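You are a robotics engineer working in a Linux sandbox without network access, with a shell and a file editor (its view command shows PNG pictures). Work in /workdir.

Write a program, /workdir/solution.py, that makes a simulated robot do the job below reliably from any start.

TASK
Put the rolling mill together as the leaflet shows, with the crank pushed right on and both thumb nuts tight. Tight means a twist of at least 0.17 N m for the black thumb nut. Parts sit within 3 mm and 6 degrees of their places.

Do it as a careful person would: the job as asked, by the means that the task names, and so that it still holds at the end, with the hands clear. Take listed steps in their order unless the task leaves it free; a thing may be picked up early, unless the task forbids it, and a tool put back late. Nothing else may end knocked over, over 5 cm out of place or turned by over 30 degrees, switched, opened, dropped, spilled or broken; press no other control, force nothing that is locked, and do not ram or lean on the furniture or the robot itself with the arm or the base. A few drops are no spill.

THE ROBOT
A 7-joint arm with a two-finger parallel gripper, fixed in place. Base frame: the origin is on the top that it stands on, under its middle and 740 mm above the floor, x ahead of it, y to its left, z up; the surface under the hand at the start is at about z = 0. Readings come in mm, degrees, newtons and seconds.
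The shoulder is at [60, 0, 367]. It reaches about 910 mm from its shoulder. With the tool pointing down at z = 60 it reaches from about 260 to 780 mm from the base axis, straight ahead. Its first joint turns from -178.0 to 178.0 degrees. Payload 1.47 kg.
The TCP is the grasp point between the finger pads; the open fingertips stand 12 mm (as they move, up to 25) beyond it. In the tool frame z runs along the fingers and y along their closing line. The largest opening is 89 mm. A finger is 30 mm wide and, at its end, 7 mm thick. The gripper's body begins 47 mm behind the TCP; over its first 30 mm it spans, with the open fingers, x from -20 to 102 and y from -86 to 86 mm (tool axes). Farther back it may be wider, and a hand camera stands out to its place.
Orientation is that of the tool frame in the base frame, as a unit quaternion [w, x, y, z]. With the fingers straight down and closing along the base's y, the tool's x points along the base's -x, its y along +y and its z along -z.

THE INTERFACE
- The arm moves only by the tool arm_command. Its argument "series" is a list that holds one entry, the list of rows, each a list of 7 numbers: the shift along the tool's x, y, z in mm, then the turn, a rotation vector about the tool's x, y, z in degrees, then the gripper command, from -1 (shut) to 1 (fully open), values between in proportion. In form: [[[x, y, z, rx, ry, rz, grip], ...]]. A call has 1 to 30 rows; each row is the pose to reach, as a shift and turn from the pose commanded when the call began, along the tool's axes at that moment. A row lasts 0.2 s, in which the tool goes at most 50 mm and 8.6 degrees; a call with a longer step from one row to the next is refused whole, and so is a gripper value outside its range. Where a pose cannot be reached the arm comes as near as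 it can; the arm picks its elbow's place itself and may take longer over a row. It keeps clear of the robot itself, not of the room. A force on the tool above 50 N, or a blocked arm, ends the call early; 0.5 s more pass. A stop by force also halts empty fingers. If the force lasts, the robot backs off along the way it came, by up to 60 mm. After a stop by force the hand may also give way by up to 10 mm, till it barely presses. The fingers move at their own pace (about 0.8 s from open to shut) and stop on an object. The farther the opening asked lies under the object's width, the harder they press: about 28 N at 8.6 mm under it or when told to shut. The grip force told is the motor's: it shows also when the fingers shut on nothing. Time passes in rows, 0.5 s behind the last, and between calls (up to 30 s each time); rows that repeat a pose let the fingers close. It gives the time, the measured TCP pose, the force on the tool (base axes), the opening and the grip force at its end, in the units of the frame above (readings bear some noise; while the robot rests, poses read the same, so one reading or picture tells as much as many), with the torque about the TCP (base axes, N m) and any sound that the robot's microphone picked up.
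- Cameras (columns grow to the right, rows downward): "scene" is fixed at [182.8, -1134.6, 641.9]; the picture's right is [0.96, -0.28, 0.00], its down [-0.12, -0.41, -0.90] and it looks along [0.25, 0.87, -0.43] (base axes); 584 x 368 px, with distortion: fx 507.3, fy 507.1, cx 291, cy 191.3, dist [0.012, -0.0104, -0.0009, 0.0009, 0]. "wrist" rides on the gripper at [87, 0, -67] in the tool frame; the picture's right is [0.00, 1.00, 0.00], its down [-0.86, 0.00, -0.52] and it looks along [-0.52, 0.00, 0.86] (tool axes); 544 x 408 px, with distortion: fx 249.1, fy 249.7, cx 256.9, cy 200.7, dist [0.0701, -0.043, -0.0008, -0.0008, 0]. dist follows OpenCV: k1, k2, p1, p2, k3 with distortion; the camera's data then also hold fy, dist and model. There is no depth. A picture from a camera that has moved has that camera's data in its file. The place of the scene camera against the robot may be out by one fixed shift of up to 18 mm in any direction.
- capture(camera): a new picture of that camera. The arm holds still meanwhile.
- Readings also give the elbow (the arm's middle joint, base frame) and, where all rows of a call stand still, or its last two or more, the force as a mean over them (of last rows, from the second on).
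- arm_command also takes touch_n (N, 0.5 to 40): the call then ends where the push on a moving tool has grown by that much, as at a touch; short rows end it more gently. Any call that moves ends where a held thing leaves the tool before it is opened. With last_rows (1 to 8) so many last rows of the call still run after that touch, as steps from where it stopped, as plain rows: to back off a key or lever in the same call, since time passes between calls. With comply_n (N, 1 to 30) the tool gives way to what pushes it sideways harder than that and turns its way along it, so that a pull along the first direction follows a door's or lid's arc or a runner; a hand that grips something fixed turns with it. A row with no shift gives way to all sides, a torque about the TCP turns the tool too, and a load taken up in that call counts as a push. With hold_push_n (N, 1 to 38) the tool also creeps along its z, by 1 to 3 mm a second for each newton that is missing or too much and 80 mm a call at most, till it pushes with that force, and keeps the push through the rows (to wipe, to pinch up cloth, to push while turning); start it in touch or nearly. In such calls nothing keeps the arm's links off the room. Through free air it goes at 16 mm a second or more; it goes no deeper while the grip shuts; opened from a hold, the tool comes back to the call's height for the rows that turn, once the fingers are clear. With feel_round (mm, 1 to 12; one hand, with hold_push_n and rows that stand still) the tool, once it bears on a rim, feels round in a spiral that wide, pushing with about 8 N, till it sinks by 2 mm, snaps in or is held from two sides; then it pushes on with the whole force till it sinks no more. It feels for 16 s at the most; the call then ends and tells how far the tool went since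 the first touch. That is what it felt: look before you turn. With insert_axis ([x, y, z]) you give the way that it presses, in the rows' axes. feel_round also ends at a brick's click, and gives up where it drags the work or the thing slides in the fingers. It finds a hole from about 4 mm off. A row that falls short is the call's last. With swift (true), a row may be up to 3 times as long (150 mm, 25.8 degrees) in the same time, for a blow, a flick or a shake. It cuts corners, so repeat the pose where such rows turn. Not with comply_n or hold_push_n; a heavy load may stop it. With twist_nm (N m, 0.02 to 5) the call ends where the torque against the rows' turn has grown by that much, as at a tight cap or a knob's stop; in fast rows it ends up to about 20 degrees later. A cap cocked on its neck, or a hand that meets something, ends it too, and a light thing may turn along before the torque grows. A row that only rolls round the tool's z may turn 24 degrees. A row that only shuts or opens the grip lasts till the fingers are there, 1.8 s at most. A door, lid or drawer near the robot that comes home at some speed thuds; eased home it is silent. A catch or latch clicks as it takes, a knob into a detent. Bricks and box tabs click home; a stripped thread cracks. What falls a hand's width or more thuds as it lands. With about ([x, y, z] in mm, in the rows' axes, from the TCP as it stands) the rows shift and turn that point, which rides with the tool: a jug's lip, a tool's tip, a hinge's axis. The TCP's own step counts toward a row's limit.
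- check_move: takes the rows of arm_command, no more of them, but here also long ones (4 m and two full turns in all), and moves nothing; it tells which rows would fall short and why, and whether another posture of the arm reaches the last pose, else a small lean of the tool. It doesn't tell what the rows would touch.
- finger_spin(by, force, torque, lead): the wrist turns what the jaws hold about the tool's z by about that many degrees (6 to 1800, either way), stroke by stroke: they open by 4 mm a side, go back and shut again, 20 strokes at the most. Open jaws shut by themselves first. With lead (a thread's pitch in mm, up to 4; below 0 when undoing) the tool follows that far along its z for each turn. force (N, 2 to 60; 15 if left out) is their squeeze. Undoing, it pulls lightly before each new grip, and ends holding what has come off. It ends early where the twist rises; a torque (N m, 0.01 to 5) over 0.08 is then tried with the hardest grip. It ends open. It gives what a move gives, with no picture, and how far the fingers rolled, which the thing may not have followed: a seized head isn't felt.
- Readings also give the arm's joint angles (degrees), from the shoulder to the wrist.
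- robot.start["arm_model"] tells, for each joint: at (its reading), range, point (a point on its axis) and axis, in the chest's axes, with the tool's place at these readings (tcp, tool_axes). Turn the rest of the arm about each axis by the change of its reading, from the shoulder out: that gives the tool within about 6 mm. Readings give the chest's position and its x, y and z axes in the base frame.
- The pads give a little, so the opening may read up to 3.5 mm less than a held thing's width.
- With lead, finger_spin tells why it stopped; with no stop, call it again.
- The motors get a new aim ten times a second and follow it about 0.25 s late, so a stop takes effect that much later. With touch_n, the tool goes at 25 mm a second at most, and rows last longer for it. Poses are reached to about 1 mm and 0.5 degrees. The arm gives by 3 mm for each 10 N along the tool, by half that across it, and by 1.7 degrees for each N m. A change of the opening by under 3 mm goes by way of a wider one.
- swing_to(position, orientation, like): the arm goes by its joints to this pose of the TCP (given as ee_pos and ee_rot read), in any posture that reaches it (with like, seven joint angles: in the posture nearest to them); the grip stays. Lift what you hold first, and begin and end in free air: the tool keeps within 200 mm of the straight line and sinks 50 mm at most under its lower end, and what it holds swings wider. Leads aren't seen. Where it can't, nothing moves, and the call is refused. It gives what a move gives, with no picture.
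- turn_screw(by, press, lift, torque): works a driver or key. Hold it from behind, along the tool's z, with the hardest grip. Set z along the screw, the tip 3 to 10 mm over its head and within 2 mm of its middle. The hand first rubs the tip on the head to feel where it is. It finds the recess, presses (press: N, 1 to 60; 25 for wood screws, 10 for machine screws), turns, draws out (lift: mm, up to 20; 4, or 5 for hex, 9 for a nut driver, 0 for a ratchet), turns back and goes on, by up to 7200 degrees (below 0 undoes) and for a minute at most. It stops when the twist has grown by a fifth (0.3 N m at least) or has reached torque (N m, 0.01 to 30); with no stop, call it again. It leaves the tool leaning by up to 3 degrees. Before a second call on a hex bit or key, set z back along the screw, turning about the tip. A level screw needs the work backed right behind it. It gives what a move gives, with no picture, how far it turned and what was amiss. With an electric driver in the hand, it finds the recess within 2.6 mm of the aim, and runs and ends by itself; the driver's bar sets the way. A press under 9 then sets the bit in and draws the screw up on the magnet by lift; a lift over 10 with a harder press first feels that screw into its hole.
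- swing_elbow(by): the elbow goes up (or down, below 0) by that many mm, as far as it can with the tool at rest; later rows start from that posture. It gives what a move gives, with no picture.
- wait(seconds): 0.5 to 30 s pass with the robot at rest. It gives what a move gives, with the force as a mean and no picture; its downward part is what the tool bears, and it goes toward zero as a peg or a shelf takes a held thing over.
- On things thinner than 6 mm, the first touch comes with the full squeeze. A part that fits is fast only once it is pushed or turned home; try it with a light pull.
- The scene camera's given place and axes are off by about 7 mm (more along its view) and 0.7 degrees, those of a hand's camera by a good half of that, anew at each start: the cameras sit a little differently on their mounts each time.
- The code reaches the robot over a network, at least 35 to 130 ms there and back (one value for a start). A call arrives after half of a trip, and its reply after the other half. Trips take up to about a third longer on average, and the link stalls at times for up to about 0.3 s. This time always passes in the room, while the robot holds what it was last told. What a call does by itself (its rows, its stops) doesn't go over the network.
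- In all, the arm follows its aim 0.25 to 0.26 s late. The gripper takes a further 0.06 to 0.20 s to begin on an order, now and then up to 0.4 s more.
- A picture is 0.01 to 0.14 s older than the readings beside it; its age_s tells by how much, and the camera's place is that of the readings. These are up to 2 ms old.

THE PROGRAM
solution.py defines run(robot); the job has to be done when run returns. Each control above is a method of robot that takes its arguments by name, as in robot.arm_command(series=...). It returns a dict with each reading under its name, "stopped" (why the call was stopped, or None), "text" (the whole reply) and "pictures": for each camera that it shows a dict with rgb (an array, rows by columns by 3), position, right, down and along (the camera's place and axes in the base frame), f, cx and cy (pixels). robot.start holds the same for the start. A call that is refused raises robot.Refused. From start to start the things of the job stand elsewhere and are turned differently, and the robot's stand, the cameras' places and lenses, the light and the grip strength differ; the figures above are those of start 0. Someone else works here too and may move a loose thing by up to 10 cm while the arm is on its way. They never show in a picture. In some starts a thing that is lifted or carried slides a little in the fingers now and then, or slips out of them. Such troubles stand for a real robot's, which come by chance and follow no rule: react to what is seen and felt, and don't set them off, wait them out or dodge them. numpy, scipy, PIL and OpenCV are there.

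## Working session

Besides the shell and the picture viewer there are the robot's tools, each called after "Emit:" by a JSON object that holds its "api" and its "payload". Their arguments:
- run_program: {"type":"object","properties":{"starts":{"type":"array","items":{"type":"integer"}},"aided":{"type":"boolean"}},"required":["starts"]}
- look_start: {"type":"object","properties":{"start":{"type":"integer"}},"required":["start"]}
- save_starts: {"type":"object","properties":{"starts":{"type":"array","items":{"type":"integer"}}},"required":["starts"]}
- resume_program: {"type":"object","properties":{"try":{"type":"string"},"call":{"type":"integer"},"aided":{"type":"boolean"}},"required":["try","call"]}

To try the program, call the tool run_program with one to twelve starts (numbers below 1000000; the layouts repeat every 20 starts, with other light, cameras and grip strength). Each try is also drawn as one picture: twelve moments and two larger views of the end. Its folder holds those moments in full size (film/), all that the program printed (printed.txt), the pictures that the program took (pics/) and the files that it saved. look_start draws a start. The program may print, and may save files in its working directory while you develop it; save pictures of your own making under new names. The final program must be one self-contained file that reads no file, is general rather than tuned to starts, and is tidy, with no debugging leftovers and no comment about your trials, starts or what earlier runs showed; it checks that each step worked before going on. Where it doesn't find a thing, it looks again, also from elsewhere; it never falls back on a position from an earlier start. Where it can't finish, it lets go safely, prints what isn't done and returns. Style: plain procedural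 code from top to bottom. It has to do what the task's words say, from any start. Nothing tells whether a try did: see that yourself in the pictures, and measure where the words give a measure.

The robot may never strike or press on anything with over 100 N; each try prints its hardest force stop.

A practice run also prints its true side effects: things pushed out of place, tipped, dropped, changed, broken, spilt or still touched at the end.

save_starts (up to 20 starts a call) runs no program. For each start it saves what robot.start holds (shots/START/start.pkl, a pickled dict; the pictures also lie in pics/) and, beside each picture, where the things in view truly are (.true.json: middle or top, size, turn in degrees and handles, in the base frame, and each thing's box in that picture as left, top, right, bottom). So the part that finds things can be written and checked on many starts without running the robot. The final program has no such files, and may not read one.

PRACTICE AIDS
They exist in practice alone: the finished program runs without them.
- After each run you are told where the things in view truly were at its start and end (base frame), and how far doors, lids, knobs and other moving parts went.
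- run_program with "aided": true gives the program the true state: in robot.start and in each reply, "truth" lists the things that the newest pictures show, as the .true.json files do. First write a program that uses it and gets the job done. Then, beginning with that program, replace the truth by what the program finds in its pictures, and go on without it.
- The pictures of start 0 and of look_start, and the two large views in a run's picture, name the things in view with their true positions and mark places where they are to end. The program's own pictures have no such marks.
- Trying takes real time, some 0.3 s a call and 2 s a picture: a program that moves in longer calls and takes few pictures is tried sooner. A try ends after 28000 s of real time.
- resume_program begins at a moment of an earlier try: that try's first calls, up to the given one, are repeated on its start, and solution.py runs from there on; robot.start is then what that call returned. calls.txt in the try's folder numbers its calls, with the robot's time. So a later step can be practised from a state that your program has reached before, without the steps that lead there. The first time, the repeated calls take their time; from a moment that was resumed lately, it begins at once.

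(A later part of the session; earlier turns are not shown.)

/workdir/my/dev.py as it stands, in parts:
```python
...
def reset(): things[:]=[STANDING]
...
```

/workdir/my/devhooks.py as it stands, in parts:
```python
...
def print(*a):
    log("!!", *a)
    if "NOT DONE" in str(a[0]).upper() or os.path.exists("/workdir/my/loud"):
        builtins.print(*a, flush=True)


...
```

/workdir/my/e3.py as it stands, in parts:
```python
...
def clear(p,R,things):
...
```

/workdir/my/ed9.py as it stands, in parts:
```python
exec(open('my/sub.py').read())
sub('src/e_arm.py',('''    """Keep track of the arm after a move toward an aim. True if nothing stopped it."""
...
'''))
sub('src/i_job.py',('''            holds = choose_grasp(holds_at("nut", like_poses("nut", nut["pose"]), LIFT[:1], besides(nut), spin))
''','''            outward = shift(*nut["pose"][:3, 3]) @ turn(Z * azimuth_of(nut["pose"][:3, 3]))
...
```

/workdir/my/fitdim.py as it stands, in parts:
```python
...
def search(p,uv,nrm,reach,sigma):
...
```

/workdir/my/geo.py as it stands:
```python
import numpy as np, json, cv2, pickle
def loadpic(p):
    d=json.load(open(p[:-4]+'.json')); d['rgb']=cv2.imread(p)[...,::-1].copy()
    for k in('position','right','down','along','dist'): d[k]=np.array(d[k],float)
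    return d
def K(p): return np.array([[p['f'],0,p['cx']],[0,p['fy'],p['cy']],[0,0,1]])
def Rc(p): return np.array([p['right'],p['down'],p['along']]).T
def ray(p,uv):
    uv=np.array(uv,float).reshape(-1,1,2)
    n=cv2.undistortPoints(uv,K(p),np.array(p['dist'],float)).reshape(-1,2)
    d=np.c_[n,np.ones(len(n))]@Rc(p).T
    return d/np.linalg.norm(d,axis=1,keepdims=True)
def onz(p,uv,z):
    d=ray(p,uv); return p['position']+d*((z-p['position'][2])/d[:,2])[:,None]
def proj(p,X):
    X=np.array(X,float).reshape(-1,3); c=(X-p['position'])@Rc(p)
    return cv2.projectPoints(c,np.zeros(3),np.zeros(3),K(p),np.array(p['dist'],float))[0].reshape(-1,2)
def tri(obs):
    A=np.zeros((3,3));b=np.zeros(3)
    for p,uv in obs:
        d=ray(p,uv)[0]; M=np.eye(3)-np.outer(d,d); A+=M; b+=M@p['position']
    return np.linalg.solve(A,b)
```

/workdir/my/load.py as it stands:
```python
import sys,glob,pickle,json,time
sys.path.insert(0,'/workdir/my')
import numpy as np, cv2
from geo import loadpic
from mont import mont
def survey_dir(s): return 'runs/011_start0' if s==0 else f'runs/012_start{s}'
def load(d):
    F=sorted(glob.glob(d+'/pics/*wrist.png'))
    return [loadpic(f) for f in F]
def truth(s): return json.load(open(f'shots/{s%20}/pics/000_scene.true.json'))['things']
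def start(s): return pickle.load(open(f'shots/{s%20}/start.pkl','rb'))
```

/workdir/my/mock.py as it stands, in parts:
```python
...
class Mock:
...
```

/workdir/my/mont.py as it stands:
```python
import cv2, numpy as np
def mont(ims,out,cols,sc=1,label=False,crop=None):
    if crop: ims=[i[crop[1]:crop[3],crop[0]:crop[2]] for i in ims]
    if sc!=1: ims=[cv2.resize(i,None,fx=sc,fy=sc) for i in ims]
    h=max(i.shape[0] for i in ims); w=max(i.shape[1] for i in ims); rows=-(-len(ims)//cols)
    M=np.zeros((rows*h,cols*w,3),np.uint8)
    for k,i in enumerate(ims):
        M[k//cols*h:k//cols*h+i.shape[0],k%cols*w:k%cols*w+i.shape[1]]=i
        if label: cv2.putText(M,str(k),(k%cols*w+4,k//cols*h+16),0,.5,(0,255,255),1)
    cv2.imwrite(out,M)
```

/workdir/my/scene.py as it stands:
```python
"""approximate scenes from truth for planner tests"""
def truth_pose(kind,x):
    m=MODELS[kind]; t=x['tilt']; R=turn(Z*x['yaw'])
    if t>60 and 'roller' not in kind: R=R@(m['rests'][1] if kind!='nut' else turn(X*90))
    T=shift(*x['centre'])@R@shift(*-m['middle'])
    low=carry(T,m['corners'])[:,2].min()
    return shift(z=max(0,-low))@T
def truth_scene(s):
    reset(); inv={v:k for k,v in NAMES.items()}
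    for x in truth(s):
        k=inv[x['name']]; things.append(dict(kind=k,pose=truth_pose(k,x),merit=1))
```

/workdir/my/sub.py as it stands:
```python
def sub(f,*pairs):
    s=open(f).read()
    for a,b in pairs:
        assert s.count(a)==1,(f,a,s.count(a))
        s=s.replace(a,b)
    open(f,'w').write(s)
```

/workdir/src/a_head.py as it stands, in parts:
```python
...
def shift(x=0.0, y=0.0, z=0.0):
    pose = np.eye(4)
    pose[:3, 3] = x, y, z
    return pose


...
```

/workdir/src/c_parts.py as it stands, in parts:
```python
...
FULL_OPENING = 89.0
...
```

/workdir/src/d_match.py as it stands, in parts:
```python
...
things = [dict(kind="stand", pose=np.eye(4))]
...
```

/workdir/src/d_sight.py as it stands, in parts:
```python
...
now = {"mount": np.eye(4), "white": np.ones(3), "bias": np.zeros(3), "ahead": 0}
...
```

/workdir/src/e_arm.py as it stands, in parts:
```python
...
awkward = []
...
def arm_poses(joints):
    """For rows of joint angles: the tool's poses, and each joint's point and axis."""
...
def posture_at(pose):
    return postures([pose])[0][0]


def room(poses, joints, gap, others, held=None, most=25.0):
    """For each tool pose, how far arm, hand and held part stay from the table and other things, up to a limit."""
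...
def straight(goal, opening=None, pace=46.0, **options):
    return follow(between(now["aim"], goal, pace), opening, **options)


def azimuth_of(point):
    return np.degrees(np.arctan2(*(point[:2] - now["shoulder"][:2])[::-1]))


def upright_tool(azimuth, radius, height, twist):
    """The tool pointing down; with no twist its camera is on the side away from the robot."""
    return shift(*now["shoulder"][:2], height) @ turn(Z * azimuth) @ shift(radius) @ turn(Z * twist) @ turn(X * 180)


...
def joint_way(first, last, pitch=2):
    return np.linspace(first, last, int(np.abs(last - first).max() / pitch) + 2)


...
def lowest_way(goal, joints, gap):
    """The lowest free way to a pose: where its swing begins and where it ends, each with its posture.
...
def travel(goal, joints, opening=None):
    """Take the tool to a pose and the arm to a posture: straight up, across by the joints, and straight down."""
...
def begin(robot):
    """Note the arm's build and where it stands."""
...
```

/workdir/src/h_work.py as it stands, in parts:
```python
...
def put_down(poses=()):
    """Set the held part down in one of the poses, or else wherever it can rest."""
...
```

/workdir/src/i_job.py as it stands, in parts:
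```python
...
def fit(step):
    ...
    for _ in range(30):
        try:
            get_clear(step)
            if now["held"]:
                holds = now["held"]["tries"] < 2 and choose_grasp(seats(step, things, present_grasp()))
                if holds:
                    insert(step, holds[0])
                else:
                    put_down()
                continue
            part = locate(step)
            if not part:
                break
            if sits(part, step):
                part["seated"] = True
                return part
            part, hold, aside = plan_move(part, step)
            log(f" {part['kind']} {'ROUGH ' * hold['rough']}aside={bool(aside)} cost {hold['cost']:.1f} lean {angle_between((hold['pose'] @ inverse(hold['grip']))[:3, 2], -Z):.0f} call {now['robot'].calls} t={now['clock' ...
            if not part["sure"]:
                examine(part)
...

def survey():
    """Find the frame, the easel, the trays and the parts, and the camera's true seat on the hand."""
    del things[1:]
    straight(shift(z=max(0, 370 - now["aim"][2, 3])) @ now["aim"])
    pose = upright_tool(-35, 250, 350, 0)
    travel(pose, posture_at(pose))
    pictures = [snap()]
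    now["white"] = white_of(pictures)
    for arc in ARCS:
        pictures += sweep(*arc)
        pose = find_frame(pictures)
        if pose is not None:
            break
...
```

```bash
cd /workdir && cat my/dev.py my/devhooks.py; cat my/fake.json; ls shots runs | head -150; df -h . | tail -1
```

```text
exec(open('my/load.py').read())
for f in('a_head','b_solid','c_parts','d_sight','d_match'): exec(open(f'src/{f}.py').read())
now['shoulder']=np.array([60,0,367.])
def overlay(kind,T,p,sc=3,pad=12,gam=.7,screens=()):
    pts,uv,_,_=outline(MODELS[kind],T,p,400,screens)
    if len(uv)==0: return np.zeros((9,9,3),np.uint8)
    a=np.maximum(uv.min(0)-pad,0).astype(int); b=(uv.max(0)+pad).astype(int)
    im=p['rgb'][a[1]:b[1],a[0]:b[0],::-1]
    if sc>20: sc=sc/max(im.shape)
    im=cv2.resize(((im/255.)**gam*255).astype(np.uint8),None,fx=sc,fy=sc,interpolation=cv2.INTER_CUBIC)
    for q in (uv-a+.5)*sc-.5: cv2.circle(im,(int(round(q[0])),int(round(q[1]))),1,(0,255,0),-1)
    return im
def calibrated(s):
    now['mount']=np.eye(4)
    P=[make_picture(p,88.8) for p in load(survey_dir(s))]; now['white']=white_of(P)
    tr=[x for x in truth(s) if 'frame' in x['name']][0]
    T=shift(*tr['centre'][:2])@turn(Z*tr['yaw'])@shift(14.6)
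    refine('frame',T,best_views(P,np.array(tr['centre']),8),np.array([.1,.1,0,0,0,1.]),(4,3,2.5,1.5,1),calibrate=True)
    return P
def ortho(P,T,xr,yr,z,sc,n=3,grid=20):
    loc=np.stack(np.meshgrid(np.arange(xr[0],xr[1],1/sc),np.arange(yr[1],yr[0],-1/sc),[z*1.]),-1)[:,:,0]; W=carry(T,loc)
    acc=0;cnt=0
    for p in P:
        uv=project(p,W); w=in_view(p,uv)*(300/np.linalg.norm(W-eye_of(p),axis=2))**n
        acc=acc+sample(p['rgb'],uv,cv2.INTER_CUBIC)*w[...,None];cnt=cnt+w
    im=(acc/(cnt[...,None]+1e-12))[...,::-1].astype(np.uint8); g=im.copy()
    for u in range(int(np.ceil(xr[0]/grid))*grid,xr[1],grid):
        x=int((u-xr[0])*sc); cv2.line(g,(x,0),(x,9999),(0,255,0),1); [cv2.putText(i,str(u),(x+1,10),0,.33,(255,255,255),1) for i in(im,g)]
    for v in range(int(np.ceil(yr[0]/grid))*grid,yr[1],grid):
        y=int((yr[1]-v)*sc); cv2.line(g,(0,y),(9999,y),(0,255,0),1); [cv2.putText(i,str(v),(1,y-1),0,.33,(255,255,255),1) for i in(im,g)]
    return cv2.addWeighted(im,.75,g,.25,0)
exec(open('src/d_find.py').read())
def log(*a): print('   ',*a)
NAMES={'frame':'rolling mill frame','plate':'mill top plate','guard':'yellow gear guard','gear':'brass adjusting gear','handle':'red adjusting handle','long roller':'long shaft roller','grooved roller':'grooved roller','crank':'rolling mill crank','bearing':'bronze bearing block','pressure block':'steel pressure block','nut':'black thumb nut'}
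def report(found,tr,allofthem=False):
    used=set(); line=[]
    for t in found:
        c=centre_of(t); d,i=min((np.linalg.norm(c-x['centre']),i) for i,x in enumerate(tr)); x=tr[i]
        tilt=angle_between(t['pose'][:3,2],Z)
        ok=d<8 and x['name']==NAMES[t['kind']]
        if ok: used.add(i)
        if ok and not t.get('spare') and d<3 and not allofthem: line.append(f"{t['kind'][:4]} {t['merit']:.2f}/{d:.1f}"); continue
        if t['merit']>.3 or ok or not t.get('spare'): print(f"   {'ok ' if ok else 'BAD'} {'spare' if t.get('spare') else ''} {t['kind']} {c.round()} m={t['merit']:.2f} e={t['edges']:.2f} p={t['paint']:.2f} c={t.get('coarse',0):.2f} tilt {tilt:.0f} | {x['name']} d={d:.1f} tilt {x['tilt']}")
    print('   '+' '.join(line))
    for i,x in enumerate(tr):
        if i not in used and 'frame' not in x['name']: print('   MISSED',x['name'],x['centre'],x['tilt'])
for f in open("my/pieces").read().split()[6:]: exec(open(f).read())
exec(open('my/mock.py').read())
STANDING=things[0]
def reset(): things[:]=[STANDING]
exec(open("my/scene.py").read())
def state(d,tag='0'):
    st=pickle.load(open(glob.glob(f'{d}/state_{tag}_*')[0],'rb')); now.update(st['now']); things[:]=st['things']; return st
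def pics(d,n=99):
    return [make_picture(loadpic(f),88.8) for f in sorted(glob.glob(d+'/pics/*wrist.png'))[:n]]


# dev hooks
import os, sys, pickle, time, builtins, json


def log(*a):
    with open("log.txt", "a") as f:
        builtins.print(*a, file=f)


def print(*a):
    log("!!", *a)
    if "NOT DONE" in str(a[0]).upper() or os.path.exists("/workdir/my/loud"):
        builtins.print(*a, flush=True)


class Counted:
    def __init__(s, robot, calls):
        s.robot, s.calls, s.Refused, s.start = robot, calls, robot.Refused, robot.start
        s.cmd = None
        s.d = json.load(open("/workdir/my/fake.json")).get(os.getcwd().split("start")[-1], 0) if os.path.exists("/workdir/my/fake.json") else 0
        s.F = shift(60) @ turn(Z * s.d) @ shift(-60)
        if s.d:
            s.start = s.fake(dict(s.start))
            a = s.start["arm_model"] = dict(s.start["arm_model"])
            a.update(at=[a["at"][0] + s.d, *a["at"][1:]], point=carry(s.F, np.array(a["point"])), axis=np.array(a["axis"]) @ s.F[:3, :3].T,
                     tcp=carry(s.F, np.array(a["tcp"])), tool_axes=np.array(a["tool_axes"]) @ s.F[:3, :3].T)
            things[0]["pose"] = s.F

    def quat(s, q, sign):
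        x, y, z, w = (Rotation.from_rotvec([0, 0, sign * s.d], degrees=True) * Rotation.from_quat([*q[1:], q[0]])).as_quat()
        return [w, x, y, z]

    def fake(s, r):
        if "ee_pos" in r:
            r.update({"ee_pos": carry(s.F, np.array(r["ee_pos"])), "ee_rot": s.quat(r["ee_rot"], 1), "joint angles": [r["joint angles"][0] + s.d, *r["joint angles"][1:]]})
        r["pictures"] = {n: dict(p, position=carry(s.F, np.array(p["position"])), **{k: s.F[:3, :3] @ p[k] for k in ("right", "down", "along")}) for n, p in r.get("pictures", {}).items()}
        return r

    def __getattr__(s, name):
        def call(**k):
            s.calls += 1
            if s.d and name == "swing_to":
                k = dict(position=carry(inverse(s.F), np.array(k["position"])).tolist(), orientation=s.quat(k["orientation"], -1), like=[k["like"][0] - s.d, *k["like"][1:]])
            r = getattr(s.robot, name)(**k)
            r = s.fake(dict(r)) if s.d else r
            if "clock" in r:
                now["clock"], now["text"] = r["clock"], r["text"]
            extra = ""
            if "ee_pos" in r:
                w, x, y, z = r["ee_rot"]
                T = shift(*r["ee_pos"]); T[:3, :3] = Rotation.from_quat([x, y, z, w]).as_matrix()
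                if name == "arm_command" and not r["stopped"] and s.cmd is not None and set(k) <= {"series", "touch_n"}:
                    row = k["series"][0][-1]
                    s.cmd = s.cmd @ shift(*row[:3]) @ turn(np.array(row[3:6]))
                    extra = f"ERR {(T - s.cmd)[:3, 3].round(2).tolist()} {turn_of(T @ inverse(s.cmd)).round(2).tolist()} "
                else:
                    s.cmd = T
            with open("trace.txt", "a") as f:
                f.write(extra)
                f.write(f"{s.calls} {name} { {a: b for a, b in k.items() if a != 'series'} } rows={len(k['series'][0]) if 'series' in k else 0} | " + r["text"].replace("\n", " | ")[:700] + "\n")
            return r
        return call


def slim(x):
    if isinstance(x, dict):
        return {k: slim(v) for k, v in x.items() if k not in ("shades", "grain", "paints", "robot", "tools", "guesses")}
    return [slim(v) for v in x] if isinstance(x, list) else x


def lean(t):
    return {k: v for k, v in t.items() if k != "views"}


def note(tag, picture):
    pickle.dump(dict(tag=tag, picture=slim(picture), things=[lean(t) for t in things], tool=now["tool"], gap=now["gap"], mount=now["mount"], white=now["white"],
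                     held=now["held"] and lean(now["held"])), open(f"note_{now['robot'].calls:04d}_{tag}.pkl", "wb"))


def save(tag):
    pickle.dump(dict(now=slim(now), things=slim(things), calls=now["robot"].calls, tag=tag, doubts=slim(doubts), awkward=awkward), open(f"state_{tag}_{now['robot'].calls}.pkl", "wb"))


def dev_begin(robot):
    if os.path.exists("/workdir/my/resume.txt"):
        state = pickle.load(open(open("/workdir/my/resume.txt").read().strip(), "rb"))
        now.update(state["now"], robot=Counted(robot, state["calls"]))
        things[:] = state["things"]
        reading(robot.start)
        now.setdefault("retreat", []); known("frame").setdefault("seated", True); known("frame").setdefault("sure", True)
        for t in things: t.setdefault("sure", False)
        doubts[:] = state.get("doubts", []); awkward[:] = state.get("awkward", []); now.setdefault("thuds", 0)
        now["aim"] = now["tool"]
        return state["tag"]
    begin(Counted(robot, 0))
    now["clock"] = 0
{"96": -45, "90": -45, "112": 45, "101": -45}
runs:
002_start1
003_start2
004_start7
005_start7
006_start7
007_start12
007_start5
008_start7
009_start0
009_start5
010_start0
010_start5
011_start0
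012_start1
012_start2
012_start3
012_start4
012_start5
012_start6
012_start7
012_start8
012_start9
013_start10
013_start16
022_start1
022_start2
022_start7
022_start8
023_start0
023_start10
023_start13
023_start3
023_start4
023_start5
024_start3
025_start20
025_start25
025_start30
025_start36
025_start38
025_start39
026_start40
026_start41
026_start42
026_start44
026_start46
026_start47
027_start40
028_start48
028_start49
028_start52
028_start53
028_start54
028_start55
028_start60
029_start43
029_start45
029_start50
029_start51
029_start58
029_start69
029_start72
029_start74
030_start56
030_start59
030_start61
030_start64
030_start68
030_start80
030_start94
031_start14
032_start14
033_start100
033_start114
033_start65
033_start67
033_start73
033_start75
033_start76
033_start83
034_start73
035_start73
036_start62
036_start66
036_start70
036_start89
036_start92
036_start93
036_start95
037_start101
037_start112
037_start84
037_start88
037_start90
037_start96
037_start98
037_start99

shots:
0
1
10
11
12
13
14
15
16
18
19
2
3
4
5
6
7
8
9
/dev/vda        252G   17G   65G  21% /
```

```bash
cd /workdir && rm my/fake.json && cat my/mock.py my/load.py && cat src/c_parts.py && cat runs/037_start90/trace.txt | cut -c1-500
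```

```text
"""kinematic mock: exact motion, no pictures"""
class Mock:
    class Refused(Exception): pass
    def __init__(s,n):
        s.start=start(n); w,x,y,z=s.start['ee_rot']; s.T=shift(*s.start['ee_pos']); s.T[:3,:3]=Rotation.from_quat([x,y,z,w]).as_matrix(); s.q=np.array(s.start['joint angles']); s.t=0; s.gap=89.; s.n=0
    def rep(s):
        x,y,z,w=Rotation.from_matrix(s.T[:3,:3]).as_quat(); s.n+=1
        return {'stopped':None,'text':'','clock':s.t,'ee_pos':s.T[:3,3].tolist(),'ee_rot':[w,x,y,z],'ft_force':[0,0,0],'ft_torque':[0,0,0],'finger_gap':s.gap,'joint angles':s.q.tolist()}
    def arm_command(s,series,**o):
        T0=s.T; assert 1<=len(series[0])<=30
        for r in series[0]:
            T=T0@shift(*r[:3])@turn(np.array(r[3:6])); d,a=differ(s.T,T); assert d<=50 and a<=8.6,(d,a); s.T=T; s.t+=.2; s.gap=44.5*(r[6]+1)
            s.q=postures([T],s.q)[0][0]
        s.t+=.6; return s.rep()
    def swing_to(s,position,orientation,like):
        w,x,y,z=orientation; s.T=shift(*position); s.T[:3,:3]=Rotation.from_quat([x,y,z,w]).as_matrix(); s.q=np.array(like); s.t+=4; return s.rep()
    def capture(s,camera):
        p=dict(s.start['pictures']['wrist']); L=s.T@LENS_ON_TOOL; p['position']=L[:3,3]; p['right'],p['down'],p['along']=L[:3,:3].T; return {'pictures':{'wrist':p}}
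import sys,glob,pickle,json,time
sys.path.insert(0,'/workdir/my')
import numpy as np, cv2
from geo import loadpic
from mont import mont
def survey_dir(s): return 'runs/011_start0' if s==0 else f'runs/012_start{s}'
def load(d):
    F=sorted(glob.glob(d+'/pics/*wrist.png'))
    return [loadpic(f) for f in F]
def truth(s): return json.load(open(f'shots/{s%20}/pics/000_scene.true.json'))['things']
def start(s): return pickle.load(open(f'shots/{s%20}/start.pkl','rb'))


# ------------------------------------------------------------------- parts

BOTH = (1, -1)
FULL_OPENING = 89.0
STAND_OFF = 77
LENS_ON_TOOL = shift(86.5, 0, -68) @ turn(Y * -31.1) @ turn(Z * 90)


def frame_solids():
    solids = [box(-86.5, 57.3, -61.3, 61.3, 0, 12.2), box(-77.2, -73.7, -23, 23, 12.2, 19), box(-53, -49.5, -23, 23, 12.2, 19)]
    for a in BOTH:
        solids += [box(32 * a, 47.8 * a, -13.7, 13.7, 12.2, 50), box(-32, 32, 40.8 * a, 49.8 * a, 12.2, 38.7),
                   box(-77.2, -49.5, 23 * a, 26.5 * a, 12.2, 19)]
        for b in BOTH:
            post = [oblong(32 * a, 47.8 * a, 13.7 * b, 49.8 * b, z) for z in (12.2, 122.1)]
            top = 148.4 if a == b else 134.6
            solids += [loft(post + [oblong(33.9 * a, 45.9 * a, 15.6 * b, 49.8 * b, 126)]),
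                       rod("z", 40 * a, 40 * b, [(126, 2.65), (top, 2.65)], 12)]
    return solids


def flanges(height):
    return [box(8.95 * a, 11.85 * a, 12.9 * b, 16.8 * b, 0, height) for a in BOTH for b in BOTH]


def bearing_solids():
    cheeks = [loft([oblong(-11.85, 11.85, inner * b, 12.9 * b, z) for inner, z in ((6.55, 0), (6.55, 27.3), (8.95, 31))])
              for b in BOTH]
    return [box(-11.85, 11.85, -6.55, 6.55, 0, 9.4)] + cheeks + flanges(31)


def roller_solids(end, lands):
    return [rod("x", 0, 0, [(-64, 16), (-54, 16)]), rod("x", 0, 0, [(-54, 5.9), (end, 5.9)], 12)] + [
        rod("x", 0, 0, [(a, 14.9), (b, 14.9)]) for a, b in lands]


def make_models():
    """Each kind of thing with its paint, the ways it may lie, and the turn about z that leaves it alike."""
    on_x, on_y, over = [turn(Y * 90 * a) for a in BOTH], [turn(X * 90 * a) for a in BOTH], turn(X * 180)
    stand = [box(-140, 140, -130, 220, 70, 100), rod("z", 0, 0, [(0, 125), (70, 125)], 12), rod("z", 60, 0, [(100, 64), (420, 64)], 12),
             rod("z", -100, 165, [(100, 40), (700, 40)], 12)]
    easel = loft([oblong(-210, 210, 0, 193, 0), oblong(-210, 210, 0, 193, 4), oblong(-210, 210, 150, 156, 270)])
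    cradles = [box(35.5 * a, 44.5 * a, y + 6.5 * b, y + 13.5 * b, 8, 30) for a in BOTH for b in BOTH for y in (35, 100)]
    rests = [box(-120, -5, y - 4, y + 4, 8, 16) for y in (40, 100)] + [rod("z", x, y, [(8, 9), (16, 9)], 12)
                                                                       for x, y in ((85, -75), (0, -40), (-85, -40))]
    rests += [box(29, 41, 56, 84, 8, 80), rod("x", 70, 66.6, [(41, 5), (67, 5)], 12), rod("z", 85, -75, [(16, 3), (24, 3)], 12)]
    lands = [(-27, -20.5), (-14.5, -9.8), (-5.2, 0.1), (3.2, 7.3), (9.8, 27)]
    guard = [box(-9.25, -6.95, -22, 22, 0, 108), box(-6.95, 9.25, -19.7, 19.7, 105.7, 107.85)]
    guard += [box(-6.95, 9.25, 19.7 * b, 22 * b, 0, 108) for b in BOTH]
    plate = [box(-29, 29, -18, 18, 0, 10)] + [box(29 * a, 51 * a, -51, 51, 0, 10) for a in BOTH]
    plate += [rod("z", x, 0, [(10, 3.9), (23.5, 3.9)], 12) for x in (-40, 0, 40)]
    plate_holes = [rod("z", 40 * a, 40 * b, [(0, 3.5), (10, 3.5)], 12) for a in BOTH for b in BOTH]
    tee = [rod("x", 0, 46.1, [(-27.9, 6), (27.9, 6)], 16), rod("z", 0, 0, [(10, 7.2), (42, 7.2)], 12)]
    crank = [rod("x", 0, 0, [(-12.35, 11), (12.35, 11)]), box(-5.5, 1.5, -5.4, 5.4, -47, -9),
             rod("x", 0, -39.7, [(1.5, 6.9), (36.5, 6.9)], 12)]
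    bores = [rod("x", 0, 0, [(0, 6.3), (12.35 * a, 6.3)], 12) for a in BOTH]
    nut = [rod("z", 0, 0, [(5.5, 12.2), (15, 12.2)]), rod("z", 0, 0, [(0, 5.5), (5.5, 5.5)], 12)]
    return {
        "frame": make_model(frame_solids(), spacing=3, paint="blue", painted=15),
        "stand": make_model(stand, spacing=5),
        "leaflet": make_model([loft([oblong(-210, 210, 0, 4, 4), oblong(-210, 210, 150, 154, 268)])], spacing=6),
        "easel": make_model([easel], spacing=6),
        "roller tray": make_model([box(-130, 130, -145, 145, 0, 8)] + cradles, [box(-123, 123, -138, 138, 0, 8)], spacing=4),
        "gear tray": make_model([box(-135, 135, -145, 145, 0, 8)] + rests, [box(-128, 128, -138, 138, 0, 8)], spacing=4),
        "plate": make_model(plate, plate_holes, spacing=2, paint="blue", painted=3, period=180, falls=[turn(X * 165), on_x[0], on_y[0]]),
        "guard": make_model(guard, spacing=2, paint="yellow", painted=4, falls=on_x + on_y + [over]),
        "gear": make_model([rod("z", 0, 0, [(0, 24), (10, 24)], 36)], [rod("z", 0, 0, [(0, 4.3), (10, 4.3)], 12)],
                           cog(24, 22.6, 25.5), paint="yellow", period=15),
        "handle": make_model(tee + [rod("z", 0, 0, [(0, 16), (10, 16)])], (), tee + cog(16, 14.6, 17.5),
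                             paint="red", period=180, falls=[turn(X * 103)]),
        "long roller": make_model(roller_solids(80, [(-27, 27)]), paint="dark"),
        "long shaft": make_model([rod("x", 0, 0, [(56, 5.9), (80, 5.9)], 12)]),
        "grooved roller": make_model(roller_solids(52, lands), paint="dark"),
        "crank": make_model(crank, bores, paint="dark", falls=[turn(X * 96 * a) for a in BOTH] + [turn(Y * -80)]),
        "bearing": make_model(bearing_solids(), paint="bronze", painted=3, period=180, falls=[on_x[0], on_y[0], over]),
        "pressure block": make_model([box(-11.85, 11.85, -12.9, 12.9, 0, 12)] + flanges(12), paint="dark", period=180,
                                     falls=[on_x[0], on_y[0]]),
        "nut": make_model(nut, [rod("z", 0, 0, [(5, 3), (15, 3)], 12)], paint="dark", period=0,
                          falls=[turn(Y * 50), on_x[0], over]),
    }


MODELS = make_models()


def fingertip(gap):
    """How far the fingertips stand beyond the TCP."""
    return np.sqrt(55 ** 2 - (gap / 2 - 9) ** 2) - 30


def finger_solids(gap):
    tip, side = fingertip(gap), gap / 2
    solids = []
    for b in BOTH:
        solids += [loft([oblong(-15, 15, side * b, (side + thick) * b, tip - back) for thick, back in ((7, 0), (13, 17), (13, 38))]),
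                   loft([oblong(-17, 17, side * b, (side + 14) * b, tip - 38), oblong(-19, 19, side * b, (0.75 * side + 54) * b, tip - 61),
                         oblong(-19, 19, 0, 60 * b, -100)])]
    return solids


PALM = [loft([oblong(-20, 20, -50, 50, -47), oblong(-34, 34, -50, 50, -110)]), box(58, 103, -23, 23, -115, -56),
        box(-56, -30, -22, 22, -118, -68), box(-40, 62, -42, 42, -190, -108)]


@functools.cache
def hand_model(gap):
    return make_model(finger_solids(gap) + PALM, spacing=1.6)
1 arm_command {} rows=2 | clock: 1.0 | ee_pos: [444.8, -127.4, 370.0] | ee_rot: [0.002, 0.0, 1.0, -0.001] | ft_force: [0.4, -0.1, -0.4] | ft_torque: [0.0, 0.0, 0.03] | finger_gap: 88.7 | gripper_force: 0.0 | joint angles: [-105.6, -50.1, 63.6, 121.0, 43.5, 87.7, 124.5] | elbow: [163.2, 190.6, 574.0] | joints allow a turn about the tool's z of: [70.0, -330.0] | chest position: [0.1, -0.1, 367.0] | chest axes: [[1.0, 0.0, 0.0], [0.0, 1.0, 0.0], [0.0, 0.0, 1.0]]
ERR [0.14, 0.0, -0.5] [0.24, 0.08, 0.11] 2 arm_command {} rows=1 | clock: 1.8 | ee_pos: [444.9, -127.3, 369.5] | ee_rot: [0.0, -0.001, 1.0, 0.0] | ft_force: [0.1, 0.0, 0.0] | mean force: [0.29, 0.36, 0.21] | ft_torque: [0.03, -0.03, -0.05] | finger_gap: 88.7 | gripper_force: 0.0 | joint angles: [-105.8, -50.0, 63.7, 120.9, 43.4, 87.7, 124.5] | elbow: [163.2, 190.6, 574.0] | joints allow a turn about the tool's z of: [70.0, -330.0] | chest position: [0.1, -0.1, 367.0] | chest axes: [[1.0, 0.0, 0.
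ERR [0.07, 0.07, -0.65] [0.24, 0.08, 0.11] 3 arm_command {} rows=1 | clock: 2.6 | ee_pos: [444.8, -127.3, 369.5] | ee_rot: [0.0, -0.001, 1.0, 0.0] | ft_force: [-0.1, -0.1, -0.4] | ft_torque: [0.0, -0.04, 0.01] | finger_gap: 88.7 | gripper_force: 0.1 | joint angles: [-105.8, -50.0, 63.7, 120.9, 43.4, 87.7, 124.5] | elbow: [163.2, 190.6, 574.0] | joints allow a turn about the tool's z of: [70.0, -330.0] | chest position: [0.1, -0.1, 367.0] | chest axes: [[1.0, 0.0, 0.0], [0.0, 1.0, 0.0], [0.0, 0.0
4 swing_to {'position': [439.8861950071687, -125.67381145172187, 360.0], 'orientation': [np.float64(6.045219837458458e-17), np.float64(0.9872593210821887), np.float64(-0.1591195554805753), np.float64(-9.743262715051798e-18)], 'like': [-18.30689822664683, -14.491339303851397, 0.0010408949689522048, 126.5892497972243, 0.00018584799240879154, 67.90520978595065, 0.0031217598236876346]} rows=0 | clock: 6.6 | ee_pos: [439.9, -125.8, 361.0] | ee_rot: [-0.001, 0.987, -0.16, 0.0] | ft_force: [0.6, 0.3, 0
```

```bash
cd /workdir && export OMP_NUM_THREADS=1 OPENBLAS_NUM_THREADS=1 && cat > my/ft.py <<'E'
exec(open('my/dev.py').read())
for s in [i for i in range(20) if i!=17]:
    reset(); awkward.clear()
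    m=Mock(s); begin(m); now['ahead']=0
    q0=now['joints'].copy()
    straight(shift(z=max(0, 370 - now["aim"][2, 3])) @ now["aim"])
    pose = upright_tool(-35, 250, 350, 0); j=posture_at(pose)
    way=joint_way(now['joints'],j); P=arm_poses(way)[0]
    r=room(P,way,89,things,None,200)
    rr=np.linalg.norm(P[:,:2,3]-now['shoulder'][:2],axis=1)
    pose2=upright_tool(azimuth_of(now["tool"][:3, 3]), 400, 360, 0); j2=posture_at(pose2)
    way2=joint_way(now['joints'],j2); P2=arm_poses(way2)[0]; r2=room(P2,way2,89,things,None,200)
    way3=joint_way(j2,j); P3=arm_poses(way3)[0]; r3=room(P3,way3,89,things,None,200)
    try: lowest_way(pose,j,89); ok='ok'
    except Trouble as t: ok=str(t)
    print(s,np.round(m.start['ee_pos']),q0.round(),ok,'room',r.min().round(),r[[0,-1]].round(),'rmin',rr.min().round(),'z',P[:,2,3].min().round(),'| via',r2.min().round(),P2[:,2,3].min().round(),r3.min().round())
E
python3 my/ft.py
```

```text
Traceback (most recent call last):
  File "/workdir/my/ft.py", line 6, in <module>
    straight(shift(z=max(0, 370 - now["aim"][2, 3])) @ now["aim"])
    ~~~~~~~~^^^^^^^^^^^^^^^^^^^^^^^^^^^^^^^^^^^^^^^^^^^^^^^^^^^^^^
  File "<string>", line 147, in straight
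  File "<string>", line 136, in follow
  File "<string>", line 117, in arrived
  File "<string>", line 31, in reading
KeyError: 'elbow'
```

```bash
cd /workdir && grep -n '"elbow"\|elbow' src/*.py; grep -n "^now\b\|^now =" -A2 src/*.py
```

```text
src/e_arm.py:31:    now.update(tool=tool, gap=reply["finger_gap"], joints=np.array(reply["joint angles"], float), elbow=reply["elbow"],
src/e_arm.py:55:    """Joint angles for tool poses, with the elbow up, and whether each is reached with room to spare."""
src/d_sight.py:5:now = {"mount": np.eye(4), "white": np.ones(3), "bias": np.zeros(3), "ahead": 0}
src/d_sight.py-6-
src/d_sight.py-7-
```

```bash
cd /workdir && export OMP_NUM_THREADS=1 OPENBLAS_NUM_THREADS=1 && python3 - <<'E'
exec(open('my/sub.py').read())
sub('src/e_arm.py',(''', float), elbow=reply["elbow"],
''',''', float),
'''))
E
python3 my/ft.py
```

```text
0 [451. 103. 348.] [  94.  -40.  -64.  125.  -36.   78. -135.] ok room 14.0 [153.  14.] rmin 250.0 z 350.0 | via 147.0 360.0 14.0
1 [246. 371. 320.] [  57.  -10.    6.  129.    1.   61. -118.] ok room 14.0 [104.  14.] rmin 250.0 z 350.0 | via 104.0 360.0 14.0
2 [283. 325. 338.] [  48.  -15.    7.  131.    2.   64. -126.] ok room 14.0 [111.  14.] rmin 250.0 z 350.0 | via 111.0 360.0 14.0
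3 [ 332. -219.  310.] [-51. -23.  11. 142.   5.  61. 137.] ok room 14.0 [116.  14.] rmin 250.0 z 350.0 | via 116.0 360.0 14.0
4 [458.  67. 318.] [  89.  -39.  -67.  129.  -37.   73. -140.] ok room 15.0 [150.  15.] rmin 250.0 z 350.0 | via 147.0 360.0 15.0
5 [462. 267. 371.] [  26.    1.    8.  108.   -0.   70. -146.] ok room 14.0 [176.  14.] rmin 250.0 z 350.0 | via 138.0 360.0 14.0
6 [494.   8. 356.] [  88.  -37.  -71.  118.  -36.   78. -150.] ok room 14.0 [169.  14.] rmin 250.0 z 350.0 | via 147.0 360.0 14.0
7 [456. -79. 309.] [-100.  -54.   70.  128.   50.   82.  128.] ok room -6.0 [150.  14.] rmin 250.0 z 350.0 | via 58.0 360.0 14.0
8 [461. -42. 274.] [  77.  -41.  -74.  133.  -43.   68. -152.] ok room 14.0 [154.  14.] rmin 250.0 z 350.0 | via 147.0 360.0 14.0
9 [380. 244. 376.] [  46.  -15.   -8.  124.   -2.   71. -141.] ok room 14.0 [147.  14.] rmin 250.0 z 350.0 | via 135.0 360.0 14.0
10 [400. -17. 347.] [  75.  -59.  -55.  135.  -45.   89. -141.] ok room 14.0 [125.  14.] rmin 250.0 z 350.0 | via 117.0 360.0 14.0
11 [ 404. -226.  368.] [-56. -13.  20. 123.   5.  69. 142.] ok room 14.0 [156.  14.] rmin 250.0 z 350.0 | via 147.0 360.0 14.0
12 [ 66. 524. 275.] [ 84.  13.   6. 109.  -2.  58. -89.] ok room 14.0 [61. 14.] rmin 250.0 z 350.0 | via 54.0 360.0 14.0
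13 [ 281. -336.  336.] [-63. -13.   6. 129.   1.  64. 122.] ok room 14.0 [156.  14.] rmin 250.0 z 350.0 | via 147.0 360.0 14.0
14 [344. 100. 362.] [  55.  -41.  -28.  142.  -18.   76. -142.] ok room 14.0 [116.  14.] rmin 250.0 z 350.0 | via 106.0 360.0 14.0
15 [405. 161. 361.] [  74.  -26.  -42.  129.  -18.   71. -139.] ok room 14.0 [153.  14.] rmin 250.0 z 350.0 | via 145.0 360.0 14.0
16 [ 439. -147.  318.] [-109.  -52.   69.  127.   48.   82.  120.] ok room 5.0 [144.  14.] rmin 250.0 z 350.0 | via 95.0 360.0 14.0
18 [439. 147. 324.] [  58.  -14.  -34.  130.   -9.   62. -151.] ok room 15.0 [155.  15.] rmin 250.0 z 350.0 | via 147.0 360.0 15.0
19 [454. -90. 299.] [-102.  -54.   71.  129.   51.   81.  126.] ok room 4.0 [146.  14.] rmin 250.0 z 350.0 | via 82.0 360.0 14.0
```

```bash
cd /workdir && export OMP_NUM_THREADS=1 OPENBLAS_NUM_THREADS=1 && python3 - <<'E'
exec(open('my/sub.py').read())
sub('src/i_job.py',('''def survey():
    """Find the frame, the easel, the trays and the parts, and the camera's true seat on the hand."""
    del things[1:]
    straight(shift(z=max(0, 370 - now["aim"][2, 3])) @ now["aim"])
''','''def stand_by():
    """Take the open hand high above the table and the arm into a plain posture."""
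    pose = upright_tool(azimuth_of(now["tool"][:3, 3]), 400, 360, 0)
    travel(pose, posture_at(pose), FULL_OPENING)


def survey():
    """Find the frame, the easel, the trays and the parts, and the camera's true seat on the hand."""
    del things[1:]
    straight(shift(z=max(0, 370 - now["aim"][2, 3])) @ now["aim"])
    stand_by()
'''),('''        put_down()
    pose = upright_tool(azimuth_of(now["tool"][:3, 3]), 400, 360, 0)
    travel(pose, posture_at(pose), FULL_OPENING)
''','''        put_down()
    stand_by()
'''))
E
cat > my/ft2.py <<'E'
exec(open('my/dev.py').read())
import re,os
seen=set()
for f in sorted(glob.glob('runs/*/trace.txt')):
    s=int(f.split('start')[1].split('/')[0])
    l=open(f).readline()
    if s in seen or not re.search(r'^(ERR .*\] )?1 arm_command',l): continue
    seen.add(s)
    reset(); awkward.clear()
    m=Mock(s%20); begin(m); now['ahead']=0
    q=np.array(eval(re.search(r'joint angles: (\[[^\]]*\])',l).group(1)))
    now['joints']=q; now['aim']=now['tool']=arm_poses(q[None])[0][0]
    pose = upright_tool(-35, 250, 350, 0); j=posture_at(pose)
    way=joint_way(now['joints'],j); P=arm_poses(way)[0]
    r=room(P,way,89,things,None,200)
    pose2=upright_tool(azimuth_of(now["tool"][:3, 3]), 400, 360, 0); j2=posture_at(pose2)
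    way2=joint_way(now['joints'],j2); P2=arm_poses(way2)[0]; r2=room(P2,way2,89,things,None,200)
    way3=joint_way(j2,j); P3=arm_poses(way3)[0]; r3=room(P3,way3,89,things,None,200)
    try: lowest_way(pose,j,89); ok='ok'
    except Trouble as t: ok=str(t)
    if r.min()<13 or r2.min()<70 or P2[:,2,3].min()<355: print(s,now['tool'][:3,3].round(),q.round(),ok,'room',r.min().round(),'| via',r2.min().round(),P2[:,2,3].min().round(),r3.min().round())
print(len(seen))
E
python3 my/ft2.py
```

```text
7 [456. -79. 409.] [-101.  -50.   60.  115.   42.   94.  131.] ok room 1.0 | via 73.0 360.0 14.0
39 [452. -99. 371.] [-103.  -52.   63.  121.   45.   89.  127.] ok room 0.0 | via 78.0 360.0 14.0
69 [459. -62. 370.] [-95. -49.  63. 121.  43.  87. 134.] ok room 2.0 | via 73.0 360.0 14.0
56 [ 450. -109.  370.] [-102.  -49.   64.  121.   43.   87.  128.] ok room 3.0 | via 84.0 360.0 14.0
80 [456. -76. 370.] [-99. -51.  63. 121.  44.  89. 131.] ok room 1.0 | via 73.0 360.0 14.0
65 [460. -45. 370.] [-93. -49.  63. 121.  43.  87. 137.] ok room 2.0 | via 69.0 360.0 14.0
83 [ 446. -123.  371.] [-105.  -50.   64.  121.   44.   88.  125.] ok room 3.0 | via 86.0 360.0 14.0
62 [458. -63. 370.] [-97. -52.  63. 121.  44.  89. 133.] ok room 0.0 | via 69.0 360.0 14.0
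95 [454. -94. 370.] [-102.  -52.   64.  121.   45.   89.  128.] ok room 1.0 | via 77.0 360.0 14.0
101 [ 445. -112.  369.] [-104.  -52.   63.  122.   44.   89.  126.] ok room 1.0 | via 81.0 360.0 14.0
112 [ 17. 460. 370.] [ 88.  -3.   8. 113.   0.  70. -85.] ok room 14.0 | via 38.0 360.0 14.0
90 [ 445. -127.  369.] [-106.  -50.   64.  121.   44.   88.  124.] ok room 3.0 | via 87.0 360.0 14.0
68
```

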